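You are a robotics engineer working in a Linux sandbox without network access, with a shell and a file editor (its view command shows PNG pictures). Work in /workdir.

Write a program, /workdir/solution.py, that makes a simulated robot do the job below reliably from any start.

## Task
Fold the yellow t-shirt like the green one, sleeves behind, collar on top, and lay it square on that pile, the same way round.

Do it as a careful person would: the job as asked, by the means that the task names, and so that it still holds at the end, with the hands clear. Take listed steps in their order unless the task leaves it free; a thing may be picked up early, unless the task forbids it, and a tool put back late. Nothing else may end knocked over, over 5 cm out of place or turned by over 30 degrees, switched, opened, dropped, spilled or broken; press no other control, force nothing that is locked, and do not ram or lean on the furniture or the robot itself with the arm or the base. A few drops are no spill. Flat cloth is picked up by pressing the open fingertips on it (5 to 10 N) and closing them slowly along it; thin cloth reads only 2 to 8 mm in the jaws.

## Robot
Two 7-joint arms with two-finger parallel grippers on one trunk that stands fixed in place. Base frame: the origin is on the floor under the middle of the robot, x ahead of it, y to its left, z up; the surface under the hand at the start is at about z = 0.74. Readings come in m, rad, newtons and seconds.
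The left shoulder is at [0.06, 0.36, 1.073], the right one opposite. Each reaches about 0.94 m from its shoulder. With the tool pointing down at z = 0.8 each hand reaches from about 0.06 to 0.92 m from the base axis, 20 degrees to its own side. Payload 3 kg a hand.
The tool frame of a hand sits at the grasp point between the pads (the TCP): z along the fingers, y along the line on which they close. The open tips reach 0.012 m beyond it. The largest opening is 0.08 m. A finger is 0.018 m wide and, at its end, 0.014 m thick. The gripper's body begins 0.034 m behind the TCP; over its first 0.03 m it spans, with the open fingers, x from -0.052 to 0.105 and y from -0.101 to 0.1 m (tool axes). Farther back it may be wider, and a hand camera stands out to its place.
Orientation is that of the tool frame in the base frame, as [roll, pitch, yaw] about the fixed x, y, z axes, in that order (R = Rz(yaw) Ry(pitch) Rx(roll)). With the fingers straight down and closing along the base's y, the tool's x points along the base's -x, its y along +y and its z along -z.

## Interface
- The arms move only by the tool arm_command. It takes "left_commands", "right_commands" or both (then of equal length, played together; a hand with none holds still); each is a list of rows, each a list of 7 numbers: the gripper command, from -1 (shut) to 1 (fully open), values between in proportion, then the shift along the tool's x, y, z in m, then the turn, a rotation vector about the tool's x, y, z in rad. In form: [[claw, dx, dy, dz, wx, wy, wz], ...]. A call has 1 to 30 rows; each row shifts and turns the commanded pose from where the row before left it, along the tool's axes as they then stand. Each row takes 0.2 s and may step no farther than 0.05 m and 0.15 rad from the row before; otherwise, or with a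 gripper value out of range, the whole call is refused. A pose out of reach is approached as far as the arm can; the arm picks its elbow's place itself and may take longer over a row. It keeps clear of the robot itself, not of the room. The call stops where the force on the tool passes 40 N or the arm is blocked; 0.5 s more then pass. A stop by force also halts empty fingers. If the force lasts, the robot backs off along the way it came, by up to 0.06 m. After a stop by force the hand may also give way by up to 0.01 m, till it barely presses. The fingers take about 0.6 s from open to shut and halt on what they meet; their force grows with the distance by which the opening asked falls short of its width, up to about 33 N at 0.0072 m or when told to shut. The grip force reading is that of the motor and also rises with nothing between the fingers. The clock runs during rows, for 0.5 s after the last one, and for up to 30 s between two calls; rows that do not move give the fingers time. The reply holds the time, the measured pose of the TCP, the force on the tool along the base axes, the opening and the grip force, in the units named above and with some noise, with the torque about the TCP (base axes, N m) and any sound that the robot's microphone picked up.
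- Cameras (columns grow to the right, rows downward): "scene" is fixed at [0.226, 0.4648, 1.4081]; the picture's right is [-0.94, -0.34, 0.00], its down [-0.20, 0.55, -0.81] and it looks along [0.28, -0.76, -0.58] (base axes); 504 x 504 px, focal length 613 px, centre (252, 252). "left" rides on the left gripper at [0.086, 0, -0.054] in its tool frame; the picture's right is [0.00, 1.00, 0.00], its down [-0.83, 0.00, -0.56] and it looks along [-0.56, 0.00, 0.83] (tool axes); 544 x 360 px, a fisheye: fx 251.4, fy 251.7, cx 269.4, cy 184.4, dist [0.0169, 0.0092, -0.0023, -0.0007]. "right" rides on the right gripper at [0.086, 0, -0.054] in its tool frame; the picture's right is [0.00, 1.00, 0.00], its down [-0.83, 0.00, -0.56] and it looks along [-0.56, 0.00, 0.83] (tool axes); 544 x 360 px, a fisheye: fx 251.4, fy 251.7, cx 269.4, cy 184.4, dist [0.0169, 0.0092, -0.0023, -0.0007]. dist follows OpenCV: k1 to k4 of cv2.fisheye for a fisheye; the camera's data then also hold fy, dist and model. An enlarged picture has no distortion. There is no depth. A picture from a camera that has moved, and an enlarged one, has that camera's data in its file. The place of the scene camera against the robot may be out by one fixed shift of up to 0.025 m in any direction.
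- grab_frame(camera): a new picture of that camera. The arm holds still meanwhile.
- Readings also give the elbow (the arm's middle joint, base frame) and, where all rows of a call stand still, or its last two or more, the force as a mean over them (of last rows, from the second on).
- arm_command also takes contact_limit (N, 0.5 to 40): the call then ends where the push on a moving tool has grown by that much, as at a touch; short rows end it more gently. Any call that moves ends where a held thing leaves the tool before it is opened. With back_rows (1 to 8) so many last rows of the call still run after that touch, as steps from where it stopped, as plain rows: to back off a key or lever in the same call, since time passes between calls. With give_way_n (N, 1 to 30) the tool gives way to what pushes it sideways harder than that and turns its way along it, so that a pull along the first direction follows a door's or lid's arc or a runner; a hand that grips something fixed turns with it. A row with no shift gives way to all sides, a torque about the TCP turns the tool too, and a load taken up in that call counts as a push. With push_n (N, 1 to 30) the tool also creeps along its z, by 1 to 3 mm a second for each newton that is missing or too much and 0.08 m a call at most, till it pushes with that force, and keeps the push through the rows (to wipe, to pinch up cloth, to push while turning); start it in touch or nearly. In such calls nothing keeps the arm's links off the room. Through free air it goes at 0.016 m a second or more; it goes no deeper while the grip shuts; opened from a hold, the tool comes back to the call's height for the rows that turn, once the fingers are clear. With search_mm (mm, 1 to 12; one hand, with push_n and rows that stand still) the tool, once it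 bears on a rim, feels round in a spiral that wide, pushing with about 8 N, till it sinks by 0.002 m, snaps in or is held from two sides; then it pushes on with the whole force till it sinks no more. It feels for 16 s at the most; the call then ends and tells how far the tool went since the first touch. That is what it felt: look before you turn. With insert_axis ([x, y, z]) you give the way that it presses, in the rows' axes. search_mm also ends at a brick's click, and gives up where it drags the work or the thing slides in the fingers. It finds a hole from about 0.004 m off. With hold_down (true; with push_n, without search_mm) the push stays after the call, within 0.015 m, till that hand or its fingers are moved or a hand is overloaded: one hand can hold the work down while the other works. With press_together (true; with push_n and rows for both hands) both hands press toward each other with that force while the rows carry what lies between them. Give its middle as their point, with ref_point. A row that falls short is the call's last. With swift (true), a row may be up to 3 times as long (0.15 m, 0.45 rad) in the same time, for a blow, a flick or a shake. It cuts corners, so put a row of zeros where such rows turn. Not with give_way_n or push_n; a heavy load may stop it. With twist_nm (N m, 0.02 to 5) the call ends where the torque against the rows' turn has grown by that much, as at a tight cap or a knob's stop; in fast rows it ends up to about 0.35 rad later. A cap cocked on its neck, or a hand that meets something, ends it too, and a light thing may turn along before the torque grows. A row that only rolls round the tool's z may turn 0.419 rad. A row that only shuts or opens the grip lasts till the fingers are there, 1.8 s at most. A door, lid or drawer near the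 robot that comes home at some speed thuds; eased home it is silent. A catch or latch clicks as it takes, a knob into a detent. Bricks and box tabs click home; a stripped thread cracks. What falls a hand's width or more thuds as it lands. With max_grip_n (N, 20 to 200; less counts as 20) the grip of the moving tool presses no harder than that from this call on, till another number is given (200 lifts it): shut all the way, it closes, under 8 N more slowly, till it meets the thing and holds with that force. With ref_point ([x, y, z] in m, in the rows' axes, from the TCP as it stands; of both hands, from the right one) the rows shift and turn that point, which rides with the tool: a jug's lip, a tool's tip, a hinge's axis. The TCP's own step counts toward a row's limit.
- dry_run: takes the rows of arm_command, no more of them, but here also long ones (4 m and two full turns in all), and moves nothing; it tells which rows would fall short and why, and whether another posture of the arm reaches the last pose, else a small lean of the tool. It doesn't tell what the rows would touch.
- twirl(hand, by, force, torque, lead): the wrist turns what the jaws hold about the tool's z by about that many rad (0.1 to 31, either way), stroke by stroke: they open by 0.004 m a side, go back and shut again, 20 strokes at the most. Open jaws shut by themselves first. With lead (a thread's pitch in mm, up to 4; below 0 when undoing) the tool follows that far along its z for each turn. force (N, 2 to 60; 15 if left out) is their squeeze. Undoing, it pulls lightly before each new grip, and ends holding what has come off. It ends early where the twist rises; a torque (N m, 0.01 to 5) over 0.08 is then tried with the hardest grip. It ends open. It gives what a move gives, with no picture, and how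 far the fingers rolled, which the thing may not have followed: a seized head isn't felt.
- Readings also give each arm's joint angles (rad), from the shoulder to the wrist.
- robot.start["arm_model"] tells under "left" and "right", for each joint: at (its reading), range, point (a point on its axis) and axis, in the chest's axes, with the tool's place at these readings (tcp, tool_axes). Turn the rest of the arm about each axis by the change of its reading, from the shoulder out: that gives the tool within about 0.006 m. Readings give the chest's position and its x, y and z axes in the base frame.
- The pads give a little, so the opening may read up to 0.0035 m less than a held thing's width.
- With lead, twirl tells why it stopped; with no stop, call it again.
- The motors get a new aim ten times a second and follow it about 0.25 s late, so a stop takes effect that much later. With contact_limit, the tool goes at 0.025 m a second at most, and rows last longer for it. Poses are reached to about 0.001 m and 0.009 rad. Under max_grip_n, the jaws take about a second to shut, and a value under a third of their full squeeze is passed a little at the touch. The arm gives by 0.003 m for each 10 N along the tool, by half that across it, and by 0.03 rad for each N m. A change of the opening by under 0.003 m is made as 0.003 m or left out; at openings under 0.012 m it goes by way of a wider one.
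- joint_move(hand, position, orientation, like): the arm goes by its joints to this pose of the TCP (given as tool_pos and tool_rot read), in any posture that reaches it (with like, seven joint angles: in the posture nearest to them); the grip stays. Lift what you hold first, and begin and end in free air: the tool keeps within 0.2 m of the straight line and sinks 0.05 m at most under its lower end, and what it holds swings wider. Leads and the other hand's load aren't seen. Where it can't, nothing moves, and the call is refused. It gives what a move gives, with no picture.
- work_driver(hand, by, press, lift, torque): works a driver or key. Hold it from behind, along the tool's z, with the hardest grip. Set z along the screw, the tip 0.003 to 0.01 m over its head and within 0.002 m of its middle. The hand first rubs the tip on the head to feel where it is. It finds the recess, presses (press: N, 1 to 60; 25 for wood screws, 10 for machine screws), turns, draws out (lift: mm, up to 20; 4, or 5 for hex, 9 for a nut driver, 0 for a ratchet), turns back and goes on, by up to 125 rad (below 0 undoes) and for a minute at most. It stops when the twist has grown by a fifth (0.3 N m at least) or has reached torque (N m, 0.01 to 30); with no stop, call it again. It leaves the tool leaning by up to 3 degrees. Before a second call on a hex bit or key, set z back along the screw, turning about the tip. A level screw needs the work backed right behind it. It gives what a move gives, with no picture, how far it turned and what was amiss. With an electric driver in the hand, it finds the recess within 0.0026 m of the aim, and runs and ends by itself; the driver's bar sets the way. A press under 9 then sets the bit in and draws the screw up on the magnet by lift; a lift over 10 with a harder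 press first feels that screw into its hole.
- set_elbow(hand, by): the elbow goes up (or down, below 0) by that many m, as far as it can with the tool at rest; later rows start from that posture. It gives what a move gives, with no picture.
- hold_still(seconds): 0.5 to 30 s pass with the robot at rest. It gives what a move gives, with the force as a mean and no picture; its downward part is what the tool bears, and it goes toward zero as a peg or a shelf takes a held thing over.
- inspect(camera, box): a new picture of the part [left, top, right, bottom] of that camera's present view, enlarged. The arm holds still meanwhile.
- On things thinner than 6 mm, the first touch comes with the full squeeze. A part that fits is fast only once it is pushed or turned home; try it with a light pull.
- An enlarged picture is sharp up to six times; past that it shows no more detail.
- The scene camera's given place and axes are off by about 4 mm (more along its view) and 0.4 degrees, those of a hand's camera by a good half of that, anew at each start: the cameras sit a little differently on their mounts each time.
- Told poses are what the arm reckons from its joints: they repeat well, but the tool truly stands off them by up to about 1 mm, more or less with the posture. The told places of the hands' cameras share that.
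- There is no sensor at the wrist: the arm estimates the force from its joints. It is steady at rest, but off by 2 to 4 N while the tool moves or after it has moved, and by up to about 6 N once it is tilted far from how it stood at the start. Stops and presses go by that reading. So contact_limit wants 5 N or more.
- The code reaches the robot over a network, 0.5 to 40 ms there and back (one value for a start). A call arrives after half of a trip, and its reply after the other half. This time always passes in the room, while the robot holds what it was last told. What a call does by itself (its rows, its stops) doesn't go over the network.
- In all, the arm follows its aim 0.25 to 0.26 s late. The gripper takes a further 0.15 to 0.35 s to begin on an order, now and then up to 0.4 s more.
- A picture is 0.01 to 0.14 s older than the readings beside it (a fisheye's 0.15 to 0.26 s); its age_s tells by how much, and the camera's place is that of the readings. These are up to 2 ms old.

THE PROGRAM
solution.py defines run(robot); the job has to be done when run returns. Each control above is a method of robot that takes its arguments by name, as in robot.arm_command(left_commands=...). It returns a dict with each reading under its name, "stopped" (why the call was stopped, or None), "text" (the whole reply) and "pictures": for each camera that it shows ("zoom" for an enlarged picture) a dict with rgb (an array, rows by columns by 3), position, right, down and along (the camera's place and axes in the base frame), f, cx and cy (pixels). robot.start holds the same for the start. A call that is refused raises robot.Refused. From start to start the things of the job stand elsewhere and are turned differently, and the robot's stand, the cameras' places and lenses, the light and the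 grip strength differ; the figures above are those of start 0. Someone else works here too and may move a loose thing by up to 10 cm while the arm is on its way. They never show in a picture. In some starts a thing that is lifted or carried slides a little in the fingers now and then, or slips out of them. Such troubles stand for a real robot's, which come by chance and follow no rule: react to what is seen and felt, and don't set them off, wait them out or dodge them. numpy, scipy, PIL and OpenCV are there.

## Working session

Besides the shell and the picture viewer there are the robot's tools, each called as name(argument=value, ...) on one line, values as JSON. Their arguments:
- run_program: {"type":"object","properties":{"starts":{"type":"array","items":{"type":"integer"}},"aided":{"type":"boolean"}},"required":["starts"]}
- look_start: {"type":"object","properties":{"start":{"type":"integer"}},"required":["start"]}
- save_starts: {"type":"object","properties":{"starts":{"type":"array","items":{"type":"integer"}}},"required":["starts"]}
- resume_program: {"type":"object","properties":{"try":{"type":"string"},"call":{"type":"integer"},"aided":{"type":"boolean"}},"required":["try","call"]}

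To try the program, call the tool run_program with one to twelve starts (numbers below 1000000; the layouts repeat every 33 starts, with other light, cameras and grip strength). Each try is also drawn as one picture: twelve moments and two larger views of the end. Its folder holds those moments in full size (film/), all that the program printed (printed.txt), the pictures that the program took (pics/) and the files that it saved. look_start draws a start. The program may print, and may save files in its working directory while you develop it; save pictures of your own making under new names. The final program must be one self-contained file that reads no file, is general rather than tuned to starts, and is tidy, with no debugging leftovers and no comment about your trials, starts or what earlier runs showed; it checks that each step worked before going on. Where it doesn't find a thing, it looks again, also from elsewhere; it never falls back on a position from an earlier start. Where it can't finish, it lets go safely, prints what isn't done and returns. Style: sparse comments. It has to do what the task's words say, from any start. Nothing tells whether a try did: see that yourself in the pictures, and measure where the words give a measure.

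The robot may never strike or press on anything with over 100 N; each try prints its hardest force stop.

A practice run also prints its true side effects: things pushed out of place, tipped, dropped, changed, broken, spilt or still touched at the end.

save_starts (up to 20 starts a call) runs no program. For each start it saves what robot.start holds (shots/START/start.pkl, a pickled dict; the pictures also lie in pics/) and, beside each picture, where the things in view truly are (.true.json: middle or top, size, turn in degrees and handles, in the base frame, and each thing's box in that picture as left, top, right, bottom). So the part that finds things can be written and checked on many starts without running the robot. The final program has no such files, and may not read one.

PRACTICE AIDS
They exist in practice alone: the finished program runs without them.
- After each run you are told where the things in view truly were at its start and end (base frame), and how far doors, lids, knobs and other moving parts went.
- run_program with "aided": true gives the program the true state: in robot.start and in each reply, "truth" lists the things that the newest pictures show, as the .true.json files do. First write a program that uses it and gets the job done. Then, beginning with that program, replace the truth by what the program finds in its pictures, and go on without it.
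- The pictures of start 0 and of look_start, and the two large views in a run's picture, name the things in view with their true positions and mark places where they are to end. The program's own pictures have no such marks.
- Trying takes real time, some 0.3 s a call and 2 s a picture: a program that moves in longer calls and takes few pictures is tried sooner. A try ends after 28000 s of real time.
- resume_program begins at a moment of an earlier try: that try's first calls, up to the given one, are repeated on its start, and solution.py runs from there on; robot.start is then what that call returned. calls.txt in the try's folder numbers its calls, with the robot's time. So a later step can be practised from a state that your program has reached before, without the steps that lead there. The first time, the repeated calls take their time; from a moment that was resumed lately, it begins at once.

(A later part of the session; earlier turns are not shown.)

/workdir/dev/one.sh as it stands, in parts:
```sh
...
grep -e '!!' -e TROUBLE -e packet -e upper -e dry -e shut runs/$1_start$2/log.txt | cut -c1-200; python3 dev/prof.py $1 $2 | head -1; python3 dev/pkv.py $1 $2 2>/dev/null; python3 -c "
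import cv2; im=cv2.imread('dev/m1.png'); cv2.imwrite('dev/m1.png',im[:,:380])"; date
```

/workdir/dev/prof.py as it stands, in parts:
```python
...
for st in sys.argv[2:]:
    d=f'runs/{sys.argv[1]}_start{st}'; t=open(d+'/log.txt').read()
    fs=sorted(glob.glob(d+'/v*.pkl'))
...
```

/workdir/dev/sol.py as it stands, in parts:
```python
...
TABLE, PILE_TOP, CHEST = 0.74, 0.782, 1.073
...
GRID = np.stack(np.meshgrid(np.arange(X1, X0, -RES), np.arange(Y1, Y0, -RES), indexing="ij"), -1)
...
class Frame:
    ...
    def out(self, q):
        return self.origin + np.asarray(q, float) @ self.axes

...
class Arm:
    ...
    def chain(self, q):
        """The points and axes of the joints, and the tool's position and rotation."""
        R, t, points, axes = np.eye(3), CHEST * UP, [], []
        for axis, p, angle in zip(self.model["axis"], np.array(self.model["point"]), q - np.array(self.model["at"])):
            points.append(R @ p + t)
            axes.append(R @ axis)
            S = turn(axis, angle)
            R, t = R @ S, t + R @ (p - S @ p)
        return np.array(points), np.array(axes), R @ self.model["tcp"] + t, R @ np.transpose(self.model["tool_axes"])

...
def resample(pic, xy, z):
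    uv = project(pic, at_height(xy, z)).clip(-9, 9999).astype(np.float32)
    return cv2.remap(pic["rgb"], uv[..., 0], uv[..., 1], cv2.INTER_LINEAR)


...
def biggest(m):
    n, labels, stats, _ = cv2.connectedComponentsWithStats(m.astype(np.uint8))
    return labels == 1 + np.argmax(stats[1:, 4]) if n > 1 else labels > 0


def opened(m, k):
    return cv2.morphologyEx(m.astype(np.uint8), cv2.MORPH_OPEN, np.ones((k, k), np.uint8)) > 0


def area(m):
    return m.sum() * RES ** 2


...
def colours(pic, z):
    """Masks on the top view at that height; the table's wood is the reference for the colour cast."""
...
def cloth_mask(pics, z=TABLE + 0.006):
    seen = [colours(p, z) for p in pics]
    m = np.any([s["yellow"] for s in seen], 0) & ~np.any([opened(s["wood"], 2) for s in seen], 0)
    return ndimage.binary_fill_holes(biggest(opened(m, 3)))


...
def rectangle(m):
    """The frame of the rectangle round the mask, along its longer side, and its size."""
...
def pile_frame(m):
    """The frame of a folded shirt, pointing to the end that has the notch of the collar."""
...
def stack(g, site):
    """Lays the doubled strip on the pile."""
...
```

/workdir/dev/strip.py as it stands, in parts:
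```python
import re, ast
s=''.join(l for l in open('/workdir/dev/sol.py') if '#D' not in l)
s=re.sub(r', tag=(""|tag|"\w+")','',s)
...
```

run_program(starts=[133,135,137,139,151,152,156,159,160,161,162,163])

```text
start 133: the program ran to its end; ended at 292 s after 217 calls; force stops 0; side effects: none; picture: runs/045_start133/film.png
truly, at the start (base frame, m): yellow t-shirt middle [0.687, -0.162, 0.77], its own corners (two of the hem, then the upper outer ends) [[0.651, -0.166, 0.741], [0.635, -0.11, 0.742], [0.634, -0.151, 0.763], [0.718, -0.148, 0.741]], the middle of its top edge [0.691, -0.09, 0.743], 21% lying open; folded green t-shirt middle [0.641, -0.439, 0.771], turned -56.0 degrees; folded blue t-shirt middle [0.645, -0.434, 0.75], turned -58.0 degrees
truly, at the end (base frame, m): yellow t-shirt middle [0.649, -0.418, 0.797], its own corners (two of the hem, then the upper outer ends) [[0.671, -0.346, 0.785], [0.715, -0.396, 0.793], [0.694, -0.374, 0.783], [0.727, -0.399, 0.798]], the middle of its top edge [0.742, -0.347, 0.772], 29% lying open
On the pile: edges off by 1.0 cm, size by 1.0 cm, 1.0 cm sticking out.
The shirt lies folded on the pile.

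start 135: the program ran to its end; ended at 251 s after 185 calls; force stops 0; side effects: none; picture: runs/045_start135/film.png
truly, at the start (base frame, m): yellow t-shirt middle [0.455, -0.058, 0.77], its own corners (two of the hem, then the upper outer ends) [[0.425, -0.037, 0.741], [0.451, 0.016, 0.742], [0.422, -0.014, 0.763], [0.488, -0.067, 0.741]], the middle of its top edge [0.506, -0.006, 0.743], 21% lying open; folded green t-shirt middle [0.517, -0.325, 0.771], turned -71.0 degrees; folded blue t-shirt middle [0.526, -0.315, 0.75], turned -73.0 degrees
truly, at the end (base frame, m): yellow t-shirt middle [0.518, -0.315, 0.798], its own corners (two of the hem, then the upper outer ends) [[0.563, -0.256, 0.793], [0.575, -0.29, 0.794], [0.566, -0.265, 0.796], [0.572, -0.313, 0.814]], the middle of its top edge [0.618, -0.272, 0.783], 28% lying open; folded green t-shirt middle [0.523, -0.31, 0.771], turned -67.0 degrees; folded blue t-shirt middle [0.534, -0.315, 0.75], turned -68.0 degrees
On the pile: edges off by 0.7 cm, size by 0.6 cm, 0.7 cm sticking out.
The shirt lies folded on the pile.

start 137: the program ran to its end; ended at 637 s after 475 calls; force stops 1, the hardest at 40 N; side effects: none; picture: runs/045_start137/film.png
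truly, at the start (base frame, m): yellow t-shirt middle [0.526, -0.092, 0.77], its own corners (two of the hem, then the upper outer ends) [[0.489, -0.089, 0.741], [0.484, -0.031, 0.742], [0.475, -0.071, 0.763], [0.559, -0.083, 0.741]], the middle of its top edge [0.543, -0.022, 0.743], 21% lying open; folded green t-shirt middle [0.575, -0.316, 0.771], turned -74.0 degrees; folded blue t-shirt middle [0.585, -0.305, 0.75], turned -76.0 degrees
truly, at the end (base frame, m): yellow t-shirt middle [0.581, -0.301, 0.797], its own corners (two of the hem, then the upper outer ends) [[0.629, -0.248, 0.797], [0.662, -0.31, 0.787], [0.613, -0.262, 0.797], [0.648, -0.307, 0.81]], the middle of its top edge [0.69, -0.258, 0.783], 29% lying open
Trying again: stopped in row 7 (left hand): the force on the tool passed its limit at 40 N (the readings are from after the stop); the commanded pose is now the measured one.
On the pile: edges off by 1.9 cm, size by 2.4 cm, 1.4 cm sticking out.
Trying again: the shirt does not lie square on the pile.
On the pile: edges off by 1.3 cm, size by 1.0 cm, 1.0 cm sticking out.
The shirt lies folded on the pile.

start 139: the program ran to its end; ended at 377 s after 263 calls; force stops 0; side effects: none; picture: runs/045_start139/film.png
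truly, at the start (base frame, m): yellow t-shirt middle [0.542, -0.11, 0.77], its own corners (two of the hem, then the upper outer ends) [[0.513, -0.087, 0.741], [0.542, -0.036, 0.742], [0.511, -0.064, 0.763], [0.574, -0.121, 0.741]], the middle of its top edge [0.595, -0.062, 0.743], 21% lying open; folded green t-shirt middle [0.538, -0.424, 0.771], turned -71.0 degrees; folded blue t-shirt middle [0.547, -0.414, 0.75], turned -74.0 degrees
truly, at the end (base frame, m): yellow t-shirt middle [0.539, -0.417, 0.796], its own corners (two of the hem, then the upper outer ends) [[0.578, -0.373, 0.785], [0.611, -0.404, 0.787], [0.595, -0.376, 0.783], [0.599, -0.431, 0.805]], the middle of its top edge [0.648, -0.375, 0.783], 28% lying open
On the pile: edges off by 1.0 cm, size by 0.8 cm, 1.5 cm sticking out.
The shirt lies folded on the pile.

start 151: the program ran to its end; ended at 282 s after 201 calls; force stops 0; side effects: none; picture: runs/045_start151/film.png
truly, at the start (base frame, m): yellow t-shirt middle [0.527, -0.055, 0.77], its own corners (two of the hem, then the upper outer ends) [[0.491, -0.049, 0.741], [0.492, 0.01, 0.742], [0.478, -0.03, 0.763], [0.56, -0.05, 0.741]], the middle of its top edge [0.551, 0.012, 0.743], 21% lying open; folded green t-shirt middle [0.558, -0.306, 0.771], turned -111.0 degrees; folded blue t-shirt middle [0.567, -0.303, 0.75], turned -113.0 degrees
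truly, at the end (base frame, m): yellow t-shirt middle [0.555, -0.295, 0.797], its own corners (two of the hem, then the upper outer ends) [[0.615, -0.26, 0.792], [0.603, -0.358, 0.787], [0.61, -0.291, 0.783], [0.606, -0.352, 0.797]], the middle of its top edge [0.673, -0.33, 0.777], 28% lying open; folded green t-shirt middle [0.558, -0.301, 0.771], turned -107.0 degrees
On the pile: edges off by 0.8 cm, size by 0.2 cm, 0.9 cm sticking out.
The shirt lies folded on the pile.

start 152: the program ran to its end; ended at 238 s after 176 calls; force stops 0; side effects: none; picture: runs/045_start152/film.png
truly, at the start (base frame, m): yellow t-shirt middle [0.484, -0.091, 0.77], its own corners (two of the hem, then the upper outer ends) [[0.448, -0.093, 0.741], [0.435, -0.036, 0.742], [0.431, -0.078, 0.763], [0.516, -0.078, 0.741]], the middle of its top edge [0.492, -0.02, 0.743], 21% lying open; folded green t-shirt middle [0.525, -0.369, 0.771], turned -110.0 degrees; folded blue t-shirt middle [0.534, -0.367, 0.75], turned -112.0 degrees
truly, at the end (base frame, m): yellow t-shirt middle [0.502, -0.352, 0.795], its own corners (two of the hem, then the upper outer ends) [[0.58, -0.321, 0.792], [0.584, -0.428, 0.79], [0.563, -0.32, 0.802], [0.557, -0.399, 0.803]], the middle of its top edge [0.605, -0.396, 0.783], 27% lying open; folded green t-shirt middle [0.506, -0.355, 0.771], turned -106.0 degrees; folded blue t-shirt middle [0.517, -0.367, 0.75], turned -107.0 degrees
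On the pile: edges off by 0.5 cm, size by 0.6 cm, 0.8 cm sticking out.
The shirt lies folded on the pile.

start 156: the program ran to its end; ended at 241 s after 178 calls; force stops 1, the hardest at 40 N; side effects: none; picture: runs/045_start156/film.png
truly, at the start (base frame, m): yellow t-shirt middle [0.617, -0.075, 0.77], its own corners (two of the hem, then the upper outer ends) [[0.581, -0.068, 0.741], [0.583, -0.01, 0.742], [0.569, -0.049, 0.763], [0.651, -0.071, 0.741]], the middle of its top edge [0.642, -0.008, 0.743], 21% lying open; folded green t-shirt middle [0.59, -0.374, 0.771], turned -103.0 degrees; folded blue t-shirt middle [0.6, -0.375, 0.75], turned -105.0 degrees
truly, at the end (base frame, m): yellow t-shirt middle [0.576, -0.362, 0.796], its own corners (two of the hem, then the upper outer ends) [[0.612, -0.355, 0.792], [0.63, -0.391, 0.785], [0.628, -0.347, 0.786], [0.651, -0.387, 0.786]], the middle of its top edge [0.694, -0.384, 0.782], 29% lying open
On the pile: edges off by 0.8 cm, size by 0.9 cm, 0.9 cm sticking out.
The shirt lies folded on the pile.

start 159: the program ran to its end; ended at 792 s after 702 calls; force stops 1, the hardest at 40 N; side effects: none; picture: runs/045_start159/film.png
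truly, at the start (base frame, m): yellow t-shirt middle [0.506, -0.166, 0.77], its own corners (two of the hem, then the upper outer ends) [[0.47, -0.158, 0.741], [0.473, -0.1, 0.742], [0.459, -0.139, 0.763], [0.54, -0.162, 0.741]], the middle of its top edge [0.532, -0.099, 0.743], 21% lying open; folded green t-shirt middle [0.452, -0.389, 0.771], turned -85.0 degrees; folded blue t-shirt middle [0.464, -0.381, 0.75], turned -87.0 degrees
truly, at the end (base frame, m): yellow t-shirt middle [0.45, -0.38, 0.796], its own corners (two of the hem, then the upper outer ends) [[0.497, -0.31, 0.795], [0.512, -0.395, 0.799], [0.505, -0.358, 0.788], [0.526, -0.37, 0.783]], the middle of its top edge [0.561, -0.363, 0.786], 29% lying open; folded green t-shirt middle [0.456, -0.379, 0.771], turned -81.0 degrees; folded blue t-shirt middle [0.469, -0.377, 0.75], turned -82.0 degrees
On the pile: edges off by 1.4 cm, size by 2.1 cm, 1.5 cm sticking out.
Trying again: the shirt does not lie square on the pile.
Trying again: the arms would meet.
Trying again: the arms would meet.
Trying again: the cloth slipped out.
Trying again: the arms would meet.
Trying again: the arms would meet.
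Trying again: the arms would meet.
Trying again: the arms would meet.
Trying again: the arms would meet.
Trying again: the arms would meet.
Trying again: the arms would meet.
Trying again: the arms would meet.
Trying again: the cloth slipped out.
Not done: the shirt is not folded on the pile: the arms would meet.

start 160: the program ran to its end; ended at 287 s after 203 calls; force stops 0; side effects: none; picture: runs/045_start160/film.png
truly, at the start (base frame, m): yellow t-shirt middle [0.607, -0.063, 0.77], its own corners (two of the hem, then the upper outer ends) [[0.578, -0.04, 0.742], [0.607, 0.011, 0.742], [0.576, -0.017, 0.763], [0.639, -0.074, 0.741]], the middle of its top edge [0.66, -0.014, 0.743], 21% lying open; folded green t-shirt middle [0.613, -0.334, 0.771], turned -114.0 degrees; folded blue t-shirt middle [0.622, -0.33, 0.75], turned -116.0 degrees
truly, at the end (base frame, m): yellow t-shirt middle [0.611, -0.32, 0.797], its own corners (two of the hem, then the upper outer ends) [[0.712, -0.319, 0.789], [0.666, -0.362, 0.787], [0.67, -0.306, 0.797], [0.658, -0.363, 0.811]], the middle of its top edge [0.718, -0.369, 0.782], 28% lying open
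On the pile: edges off by 0.5 cm, size by 0.2 cm, 0.6 cm sticking out.
The shirt lies folded on the pile.

start 161: the program ran to its end; ended at 234 s after 178 calls; force stops 0; side effects: none; picture: runs/045_start161/film.png
truly, at the start (base frame, m): yellow t-shirt middle [0.565, -0.107, 0.77], its own corners (two of the hem, then the upper outer ends) [[0.529, -0.099, 0.741], [0.532, -0.04, 0.742], [0.518, -0.079, 0.763], [0.599, -0.103, 0.741]], the middle of its top edge [0.592, -0.04, 0.743], 21% lying open; folded green t-shirt middle [0.487, -0.323, 0.771], turned -78.0 degrees; folded blue t-shirt middle [0.498, -0.31, 0.75], turned -80.0 degrees
truly, at the end (base frame, m): yellow t-shirt middle [0.491, -0.319, 0.797], its own corners (two of the hem, then the upper outer ends) [[0.53, -0.266, 0.783], [0.566, -0.308, 0.788], [0.543, -0.278, 0.784], [0.569, -0.32, 0.801]], the middle of its top edge [0.597, -0.276, 0.783], 28% lying open; folded green t-shirt middle [0.5, -0.312, 0.771], turned -74.0 degrees; folded blue t-shirt middle [0.51, -0.313, 0.75], turned -75.0 degrees
On the pile: edges off by 0.6 cm, size by 0.5 cm, 1.1 cm sticking out.
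The shirt lies folded on the pile.

start 162: the program ran to its end; ended at 328 s after 236 calls; force stops 0; side effects: none; picture: runs/045_start162/film.png
truly, at the start (base frame, m): yellow t-shirt middle [0.585, -0.168, 0.77], its own corners (two of the hem, then the upper outer ends) [[0.55, -0.157, 0.741], [0.558, -0.099, 0.742], [0.54, -0.136, 0.763], [0.619, -0.167, 0.741]], the middle of its top edge [0.617, -0.104, 0.743], 21% lying open; folded green t-shirt middle [0.592, -0.365, 0.771], turned -73.0 degrees; folded blue t-shirt middle [0.601, -0.354, 0.75], turned -75.0 degrees
truly, at the end (base frame, m): yellow t-shirt middle [0.607, -0.353, 0.8], its own corners (two of the hem, then the upper outer ends) [[0.654, -0.314, 0.783], [0.672, -0.36, 0.783], [0.648, -0.299, 0.802], [0.685, -0.351, 0.798]], the middle of its top edge [0.726, -0.303, 0.773], 29% lying open
On the pile: edges off by 1.2 cm, size by 0.9 cm, 1.0 cm sticking out.
The shirt lies folded on the pile.

start 163: the program ran to its end; ended at 703 s after 516 calls; force stops 2, the hardest at 40 N; side effects: none; picture: runs/045_start163/film.png
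truly, at the start (base frame, m): yellow t-shirt middle [0.501, -0.149, 0.77], its own corners (two of the hem, then the upper outer ends) [[0.471, -0.128, 0.741], [0.497, -0.075, 0.742], [0.468, -0.105, 0.763], [0.534, -0.158, 0.741]], the middle of its top edge [0.552, -0.097, 0.743], 21% lying open; folded green t-shirt middle [0.563, -0.419, 0.771], turned -109.0 degrees; folded blue t-shirt middle [0.573, -0.417, 0.75], turned -112.0 degrees
truly, at the end (base frame, m): yellow t-shirt middle [0.537, -0.395, 0.798], its own corners (two of the hem, then the upper outer ends) [[0.593, -0.376, 0.793], [0.558, -0.438, 0.806], [0.6, -0.374, 0.786], [0.6, -0.43, 0.799]], the middle of its top edge [0.641, -0.443, 0.783], 29% lying open; folded green t-shirt middle [0.546, -0.4, 0.771], turned -107.0 degrees
Trying again: stopped in row 7 (right hand): the force on the tool passed its limit at 40 N (the readings are from after the stop); the commanded pose is now the measured one.
On the pile: edges off by 0.8 cm, size by 1.1 cm, 1.2 cm sticking out.
The shirt lies folded on the pile.
```

```bash
cd /workdir; cat > dev/pk2.py <<'EOF'
"""packet checks and final looks from the saved pics: pk2.py run start..."""
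import sys,glob,json; sys.path.insert(0,'/workdir/dev')
import sol; from sol import *
sol.note=lambda *a:None
def load(f):
    p=json.load(open(f[:-3]+'json')); p['rgb']=cv2.imread(f)[...,::-1].copy()
    for k in ('position','right','down','along'): p[k]=np.array(p[k])
    return p
ims=[];W=380
for st in sys.argv[2:]:
    d=f'runs/{sys.argv[1]}_start{st}'; P=None; got=[]
    for f in sorted(glob.glob(d+'/pics/*_zoom.png'),key=lambda f:int(f.split('/')[-1].split('_')[0])):
        p=load(f); n=int(f.split('/')[-1].split('_')[0])
        prev=glob.glob(d+f'/pics/{n-1:03d}_right.png'); 
        if not prev or glob.glob(d+f'/pics/{n-2:03d}_left.png'): continue
        try: c=colours(p,PILE_TOP-0.004)
        except Trouble: continue
        m=biggest(opened(c['green'],5))
        if area(m)>0.03:
            F=pile_frame(m)
            if F: P=F; first=True
            continue
        m=cloth_mask([p],PILE_TOP+0.014)
        if P is not None and 0.03<area(m)<0.05 and GRID[m].mean(0)[1]<-0.1:
            F=P if first else Frame(rectangle(m)[0].origin,P.angle)
            s,u=np.meshgrid(np.linspace(0.16,-0.16,W),np.linspace(0.16,-0.16,W),indexing='ij')
            im=resample(p,F.out(np.stack([s,u],-1)),0.796)[...,::-1].copy(); q=W/0.32
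            im=cv2.convertScaleAbs(im,alpha=150/np.percentile(im[...,2],60))
            if first: cv2.rectangle(im,(int(W/2-0.0945*q),int(W/2-0.1145*q)),(int(W/2+0.0945*q),int(W/2+0.1145*q)),(255,0,0),1)
            cv2.putText(im,f'{st} #{n}',(3,14),0,0.55,(255,255,255),2)
            if first: ims.append(im)
            first=False
while len(ims)%5: ims.append(np.zeros_like(ims[0]))
cv2.imwrite('dev/m1.png',np.vstack([np.hstack(ims[k:k+5]) for k in range(0,len(ims),5)]))
EOF
python3 dev/pk2.py 045 133 135 137 139 151 152 156 159 160 161 162 163
```

```text
(no output)
```

View /workdir/dev/m1.png

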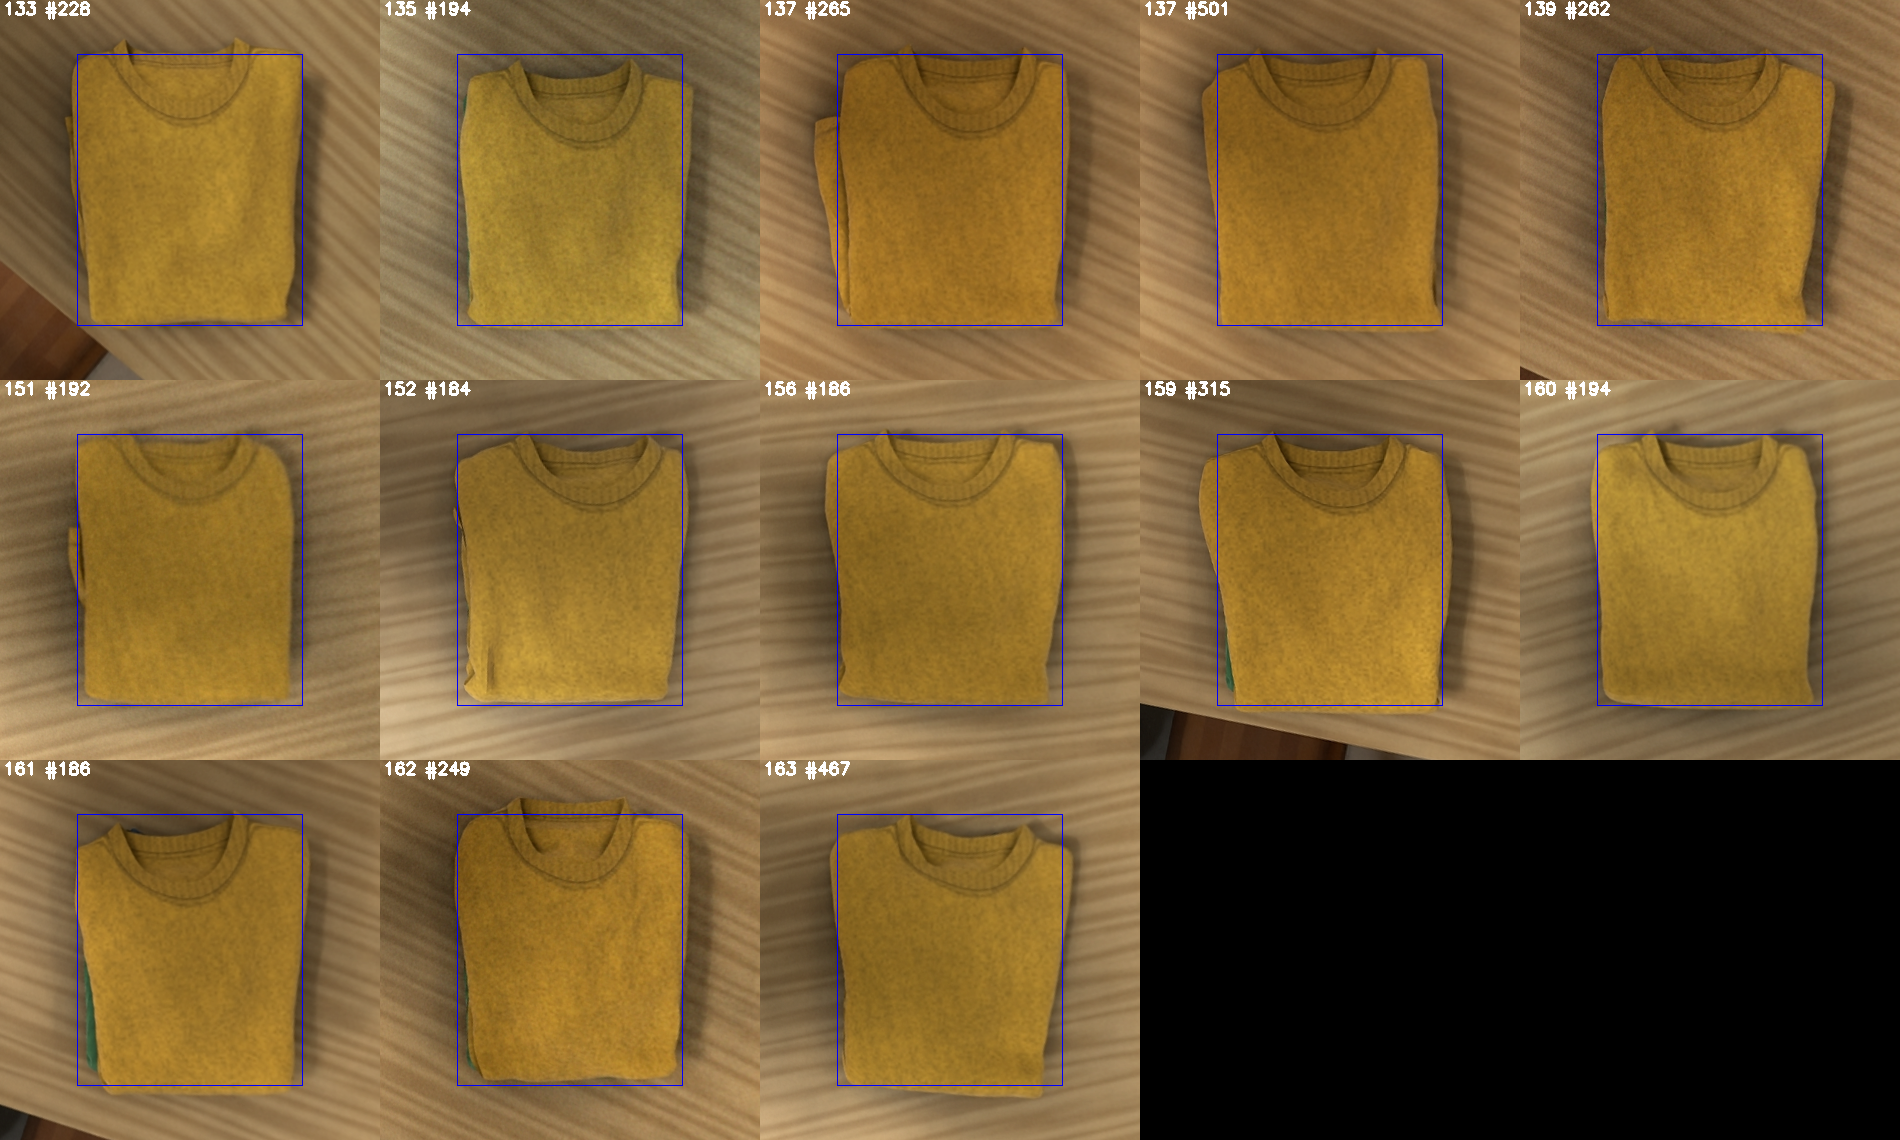

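View /workdir/runs/045_start159/film.png

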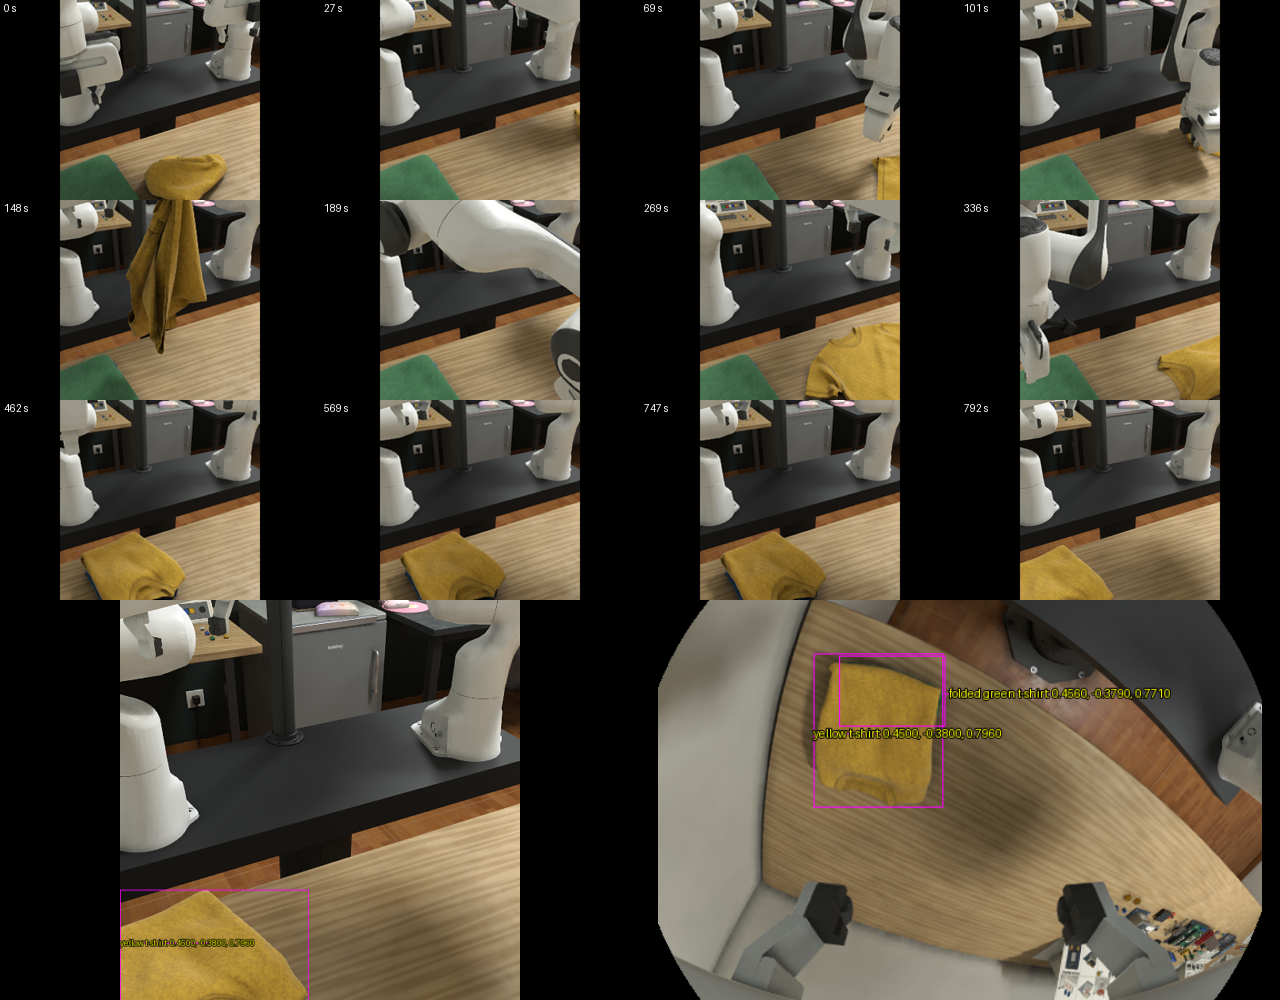

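```bash
cd /workdir; awk '$2>392 && $2<470' runs/045_start159/calls.txt | awk '{printf "%s:%s:%s ",$1,$2,substr($4,1,5)}'; echo; grep -v -E "(dry_run|arm_command|grab_frame|inspect|joint_move)$" runs/045_start1{37,63,56,59}/calls.txt | head; cat > dev/t15.py <<'EOF'
import sys,glob,json; sys.path.insert(0,'/workdir/dev')
import sol; from sol import *
sol.note=lambda *a:None
def load(f):
    p=json.load(open(f[:-3]+'json')); p['rgb']=cv2.imread(f)[...,::-1].copy()
    for k in ('position','right','down','along'): p[k]=np.array(p[k])
    return p
ims=[];W=200
for st in sys.argv[2:]:
    d=f'runs/{sys.argv[1]}_start{st}'
    for f in sorted(glob.glob(d+'/pics/*_zoom.png'),key=lambda f:int(f.split('/')[-1].split('_')[0])):
        n=int(f.split('/')[-1].split('_')[0])
        if glob.glob(d+f'/pics/{n+1:03d}_zoom.png'): continue
        p=load(f)
        xy=np.stack(np.meshgrid(np.linspace(0.95,0.25,W),np.linspace(0.4,-0.4,int(W*8/7)),indexing='ij'),-1)
        im=resample(p,xy,0.745)[...,::-1].copy()
        cv2.putText(im,f'{st} #{n}',(3,14),0,0.5,(0,0,255),2); ims.append(im)
while len(ims)%8: ims.append(np.zeros_like(ims[0]))
cv2.imwrite('dev/m1.png',np.vstack([np.hstack(ims[k:k+8]) for k in range(0,len(ims),8)]))
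EOF
python3 dev/t15.py 045 137 163
```

```text
276:394.4:joint 277:394.4:grab_ 278:394.5:inspe 279:394.6:dry_r 280:397.0:arm_c 281:397.0:grab_ 282:397.1:grab_ 283:397.2:inspe 284:397.2:inspe 285:399.7:joint 286:399.7:dry_r 287:401.3:arm_c 288:401.3:dry_r 289:403.2:arm_c 290:415.1:arm_c 291:415.2:dry_r 292:417.5:arm_c 293:417.6:dry_r 294:419.9:arm_c 295:419.9:grab_ 296:419.9:grab_ 297:420.0:inspe 298:420.1:inspe 299:423.4:joint 300:423.4:dry_r 301:423.4:dry_r 302:425.3:arm_c 303:425.4:dry_r 304:426.3:arm_c 305:426.3:dry_r 306:427.1:arm_c 307:427.1:dry_r 308:429.0:arm_c 309:429.1:dry_r 310:430.8:arm_c 311:430.8:dry_r 312:431.7:arm_c 313:431.8:dry_r 314:432.7:arm_c 315:434.5:joint 316:437.0:joint 317:437.8:joint 318:438.5:joint 319:438.6:dry_r 320:440.6:arm_c 321:440.7:grab_ 322:440.7:grab_ 323:440.8:inspe 324:440.9:inspe 325:444.2:joint 326:444.3:dry_r 327:444.3:dry_r 328:446.2:arm_c 329:446.2:dry_r 330:447.1:arm_c 331:447.2:dry_r 332:447.9:arm_c 333:447.9:dry_r 334:449.9:arm_c 335:449.9:dry_r 336:451.6:arm_c 337:451.7:dry_r 338:452.6:arm_c 339:452.6:dry_r 340:453.6:arm_c 341:455.3:joint 342:458.1:joint 343:458.8:joint 344:459.6:joint 345:459.6:dry_r 346:461.7:arm_c 347:461.8:grab_ 348:461.8:grab_ 349:461.9:inspe 350:461.9:inspe 351:465.3:joint 352:465.3:dry_r 353:466.8:arm_c 354:466.8:dry_r 355:469.5:arm_c 
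```

View /workdir/dev/m1.png

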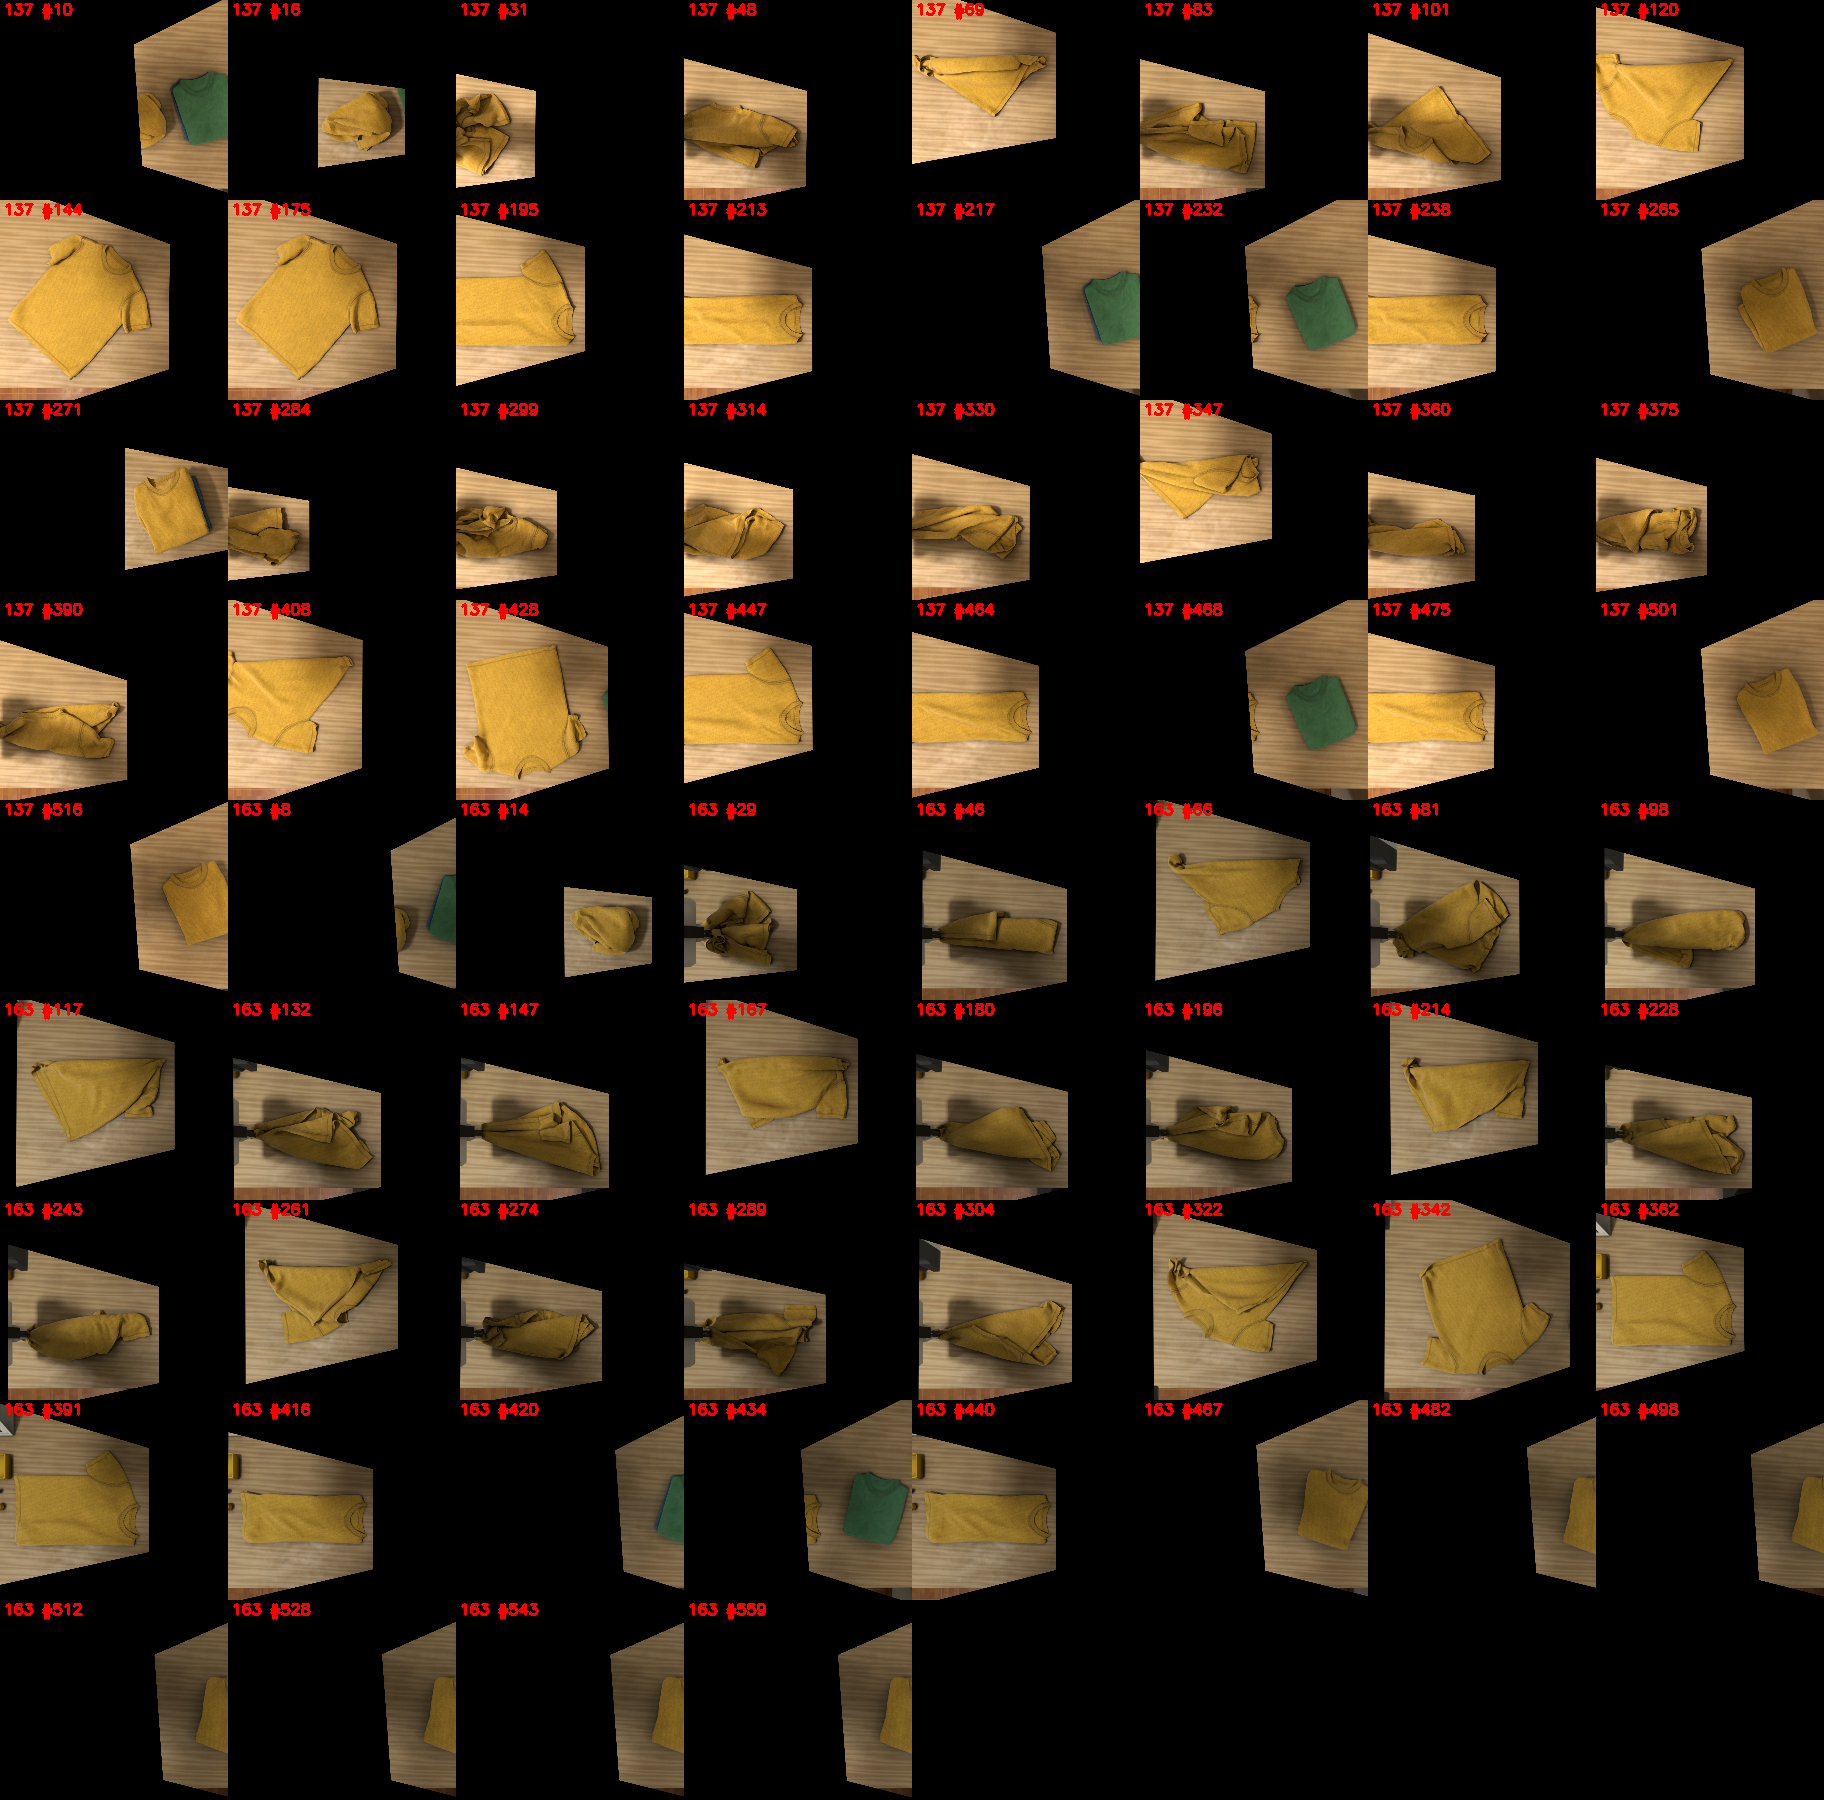

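```bash
cd /workdir; cmp solution.py dev/final1.py && echo same_as_tested; wc -l solution.py; python3 -m py_compile solution.py && echo compiles; echo '--- file access / truth / debug:'; grep -nE 'open\(|imread|imwrite|np\.load|np\.save|pickle|truth|DEBUG|os\.|sys\.' solution.py; echo '--- imports'; grep -nE '^(import|from) ' solution.py; echo '--- comments'; grep -nE '#' solution.py | head -80; echo '--- prints'; grep -nE 'print\(' solution.py; ls
```

```text
same_as_tested
1300 solution.py
compiles
--- file access / truth / debug:
--- imports
7:from itertools import count, takewhile
9:import cv2
10:import numpy as np
11:from scipy import ndimage
12:from scipy.optimize import least_squares, minimize
13:from scipy.spatial.transform import Rotation as Rot
--- comments
19:PILE = np.array([0.1145, 0.0945])  # half length and half width
20:TIP = 0.012  # the fingertips beyond the TCP
21:CRAMP, STRETCH = 0.25, 0.70  # least and greatest distance of the wrist from the shoulder
22:AHEAD = 0.89  # the greatest x at which both hands lay cloth down
23:BITE = 0.036  # opening of the fingers for a pinch
24:FOLD = 0.084  # the side folds from the shirt's middle line
25:MIDDLE = 0.238  # the cross fold from the neck
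26:GAP = 0.114  # between the hands that carry the strip
27:TILTS = (-0.42, -0.2)  # they lean apart to make room for each other
28:SPLAY = 0.25  # leaning farther keeps the side folds of the hanging strip shut
29:LAYERS = 0.0028  # least reading of the jaws on two layers of cloth
30:PATIENCE = 1200  # seconds, after which nothing is begun anew
31:# Corners of the gripper's body in the tool frame.
34:# Half outline of the open shirt: distance from the neck toward the hem, and from the middle line.
39:TOP, BOTTOM, WHOLE = (0, 0.07), (0.3, 1), (0, 1)  # stretches of the outline
41:# Pairs of points that the hands take.
46:# Grid of the top views.
59:# ---------------------------------------------------------------- geometry
113:# ---------------------------------------------------------------- the arms
395:# ---------------------------------------------------------------- pictures
589:# ---------------------------------------------------------------- the workplace
615:        self.home, self.brushed = None, False  # where the pile stood, once it has been touched
679:# ---------------------------------------------------------------- handling cloth
749:    # Far out to the side, the arms have no room to stand one behind the other.
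803:# ---------------------------------------------------------------- from the heap to an open shirt
812:            # Well inside the pile's edges, which the fingers must not catch.
885:# ---------------------------------------------------------------- laying it flat
971:        # A collar that has hung free cannot be turned in, though the sleeves may be.
979:            # Held so and laid face up, the shirt would overhang the table; the left hand takes the other side.
993:            # A corner that has hung free lies nearest to the robot.
998:# ---------------------------------------------------------------- tucking the sides under
1056:# ---------------------------------------------------------------- sliding the pile
1184:# ---------------------------------------------------------------- onto the pile
--- prints
1258:    print(f"On the pile: edges off by {100 * off:.1f} cm, size by {100 * size:.1f} cm, {100 * sticking:.1f} cm sticking out.")
1277:            print(f"Trying again: {why}.")
1289:        print(f"Not done, nothing was touched: {why}.")
1299:        print(f"Not done: the pile is {100 * off:.0f} cm from where it stood.")
1300:    print(f"Not done: the shirt is not folded on the pile: {problem}." if problem else "The shirt lies folded on the pile.")
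__pycache__
dev
pics
runs
shots
solution.py
start0
```

```bash
cd /workdir; ls -d */ ; find . -maxdepth 3 -type d -name '*045*' | head -20
```

```text
__pycache__/
dev/
pics/
runs/
shots/
start0/
./runs/045_start156
./runs/045_start162
./runs/045_start151
./runs/045_start160
./runs/045_start139
./runs/045_start135
./runs/045_start137
./runs/045_start159
./runs/045_start133
./runs/045_start161
./runs/045_start163
./runs/045_start152
```

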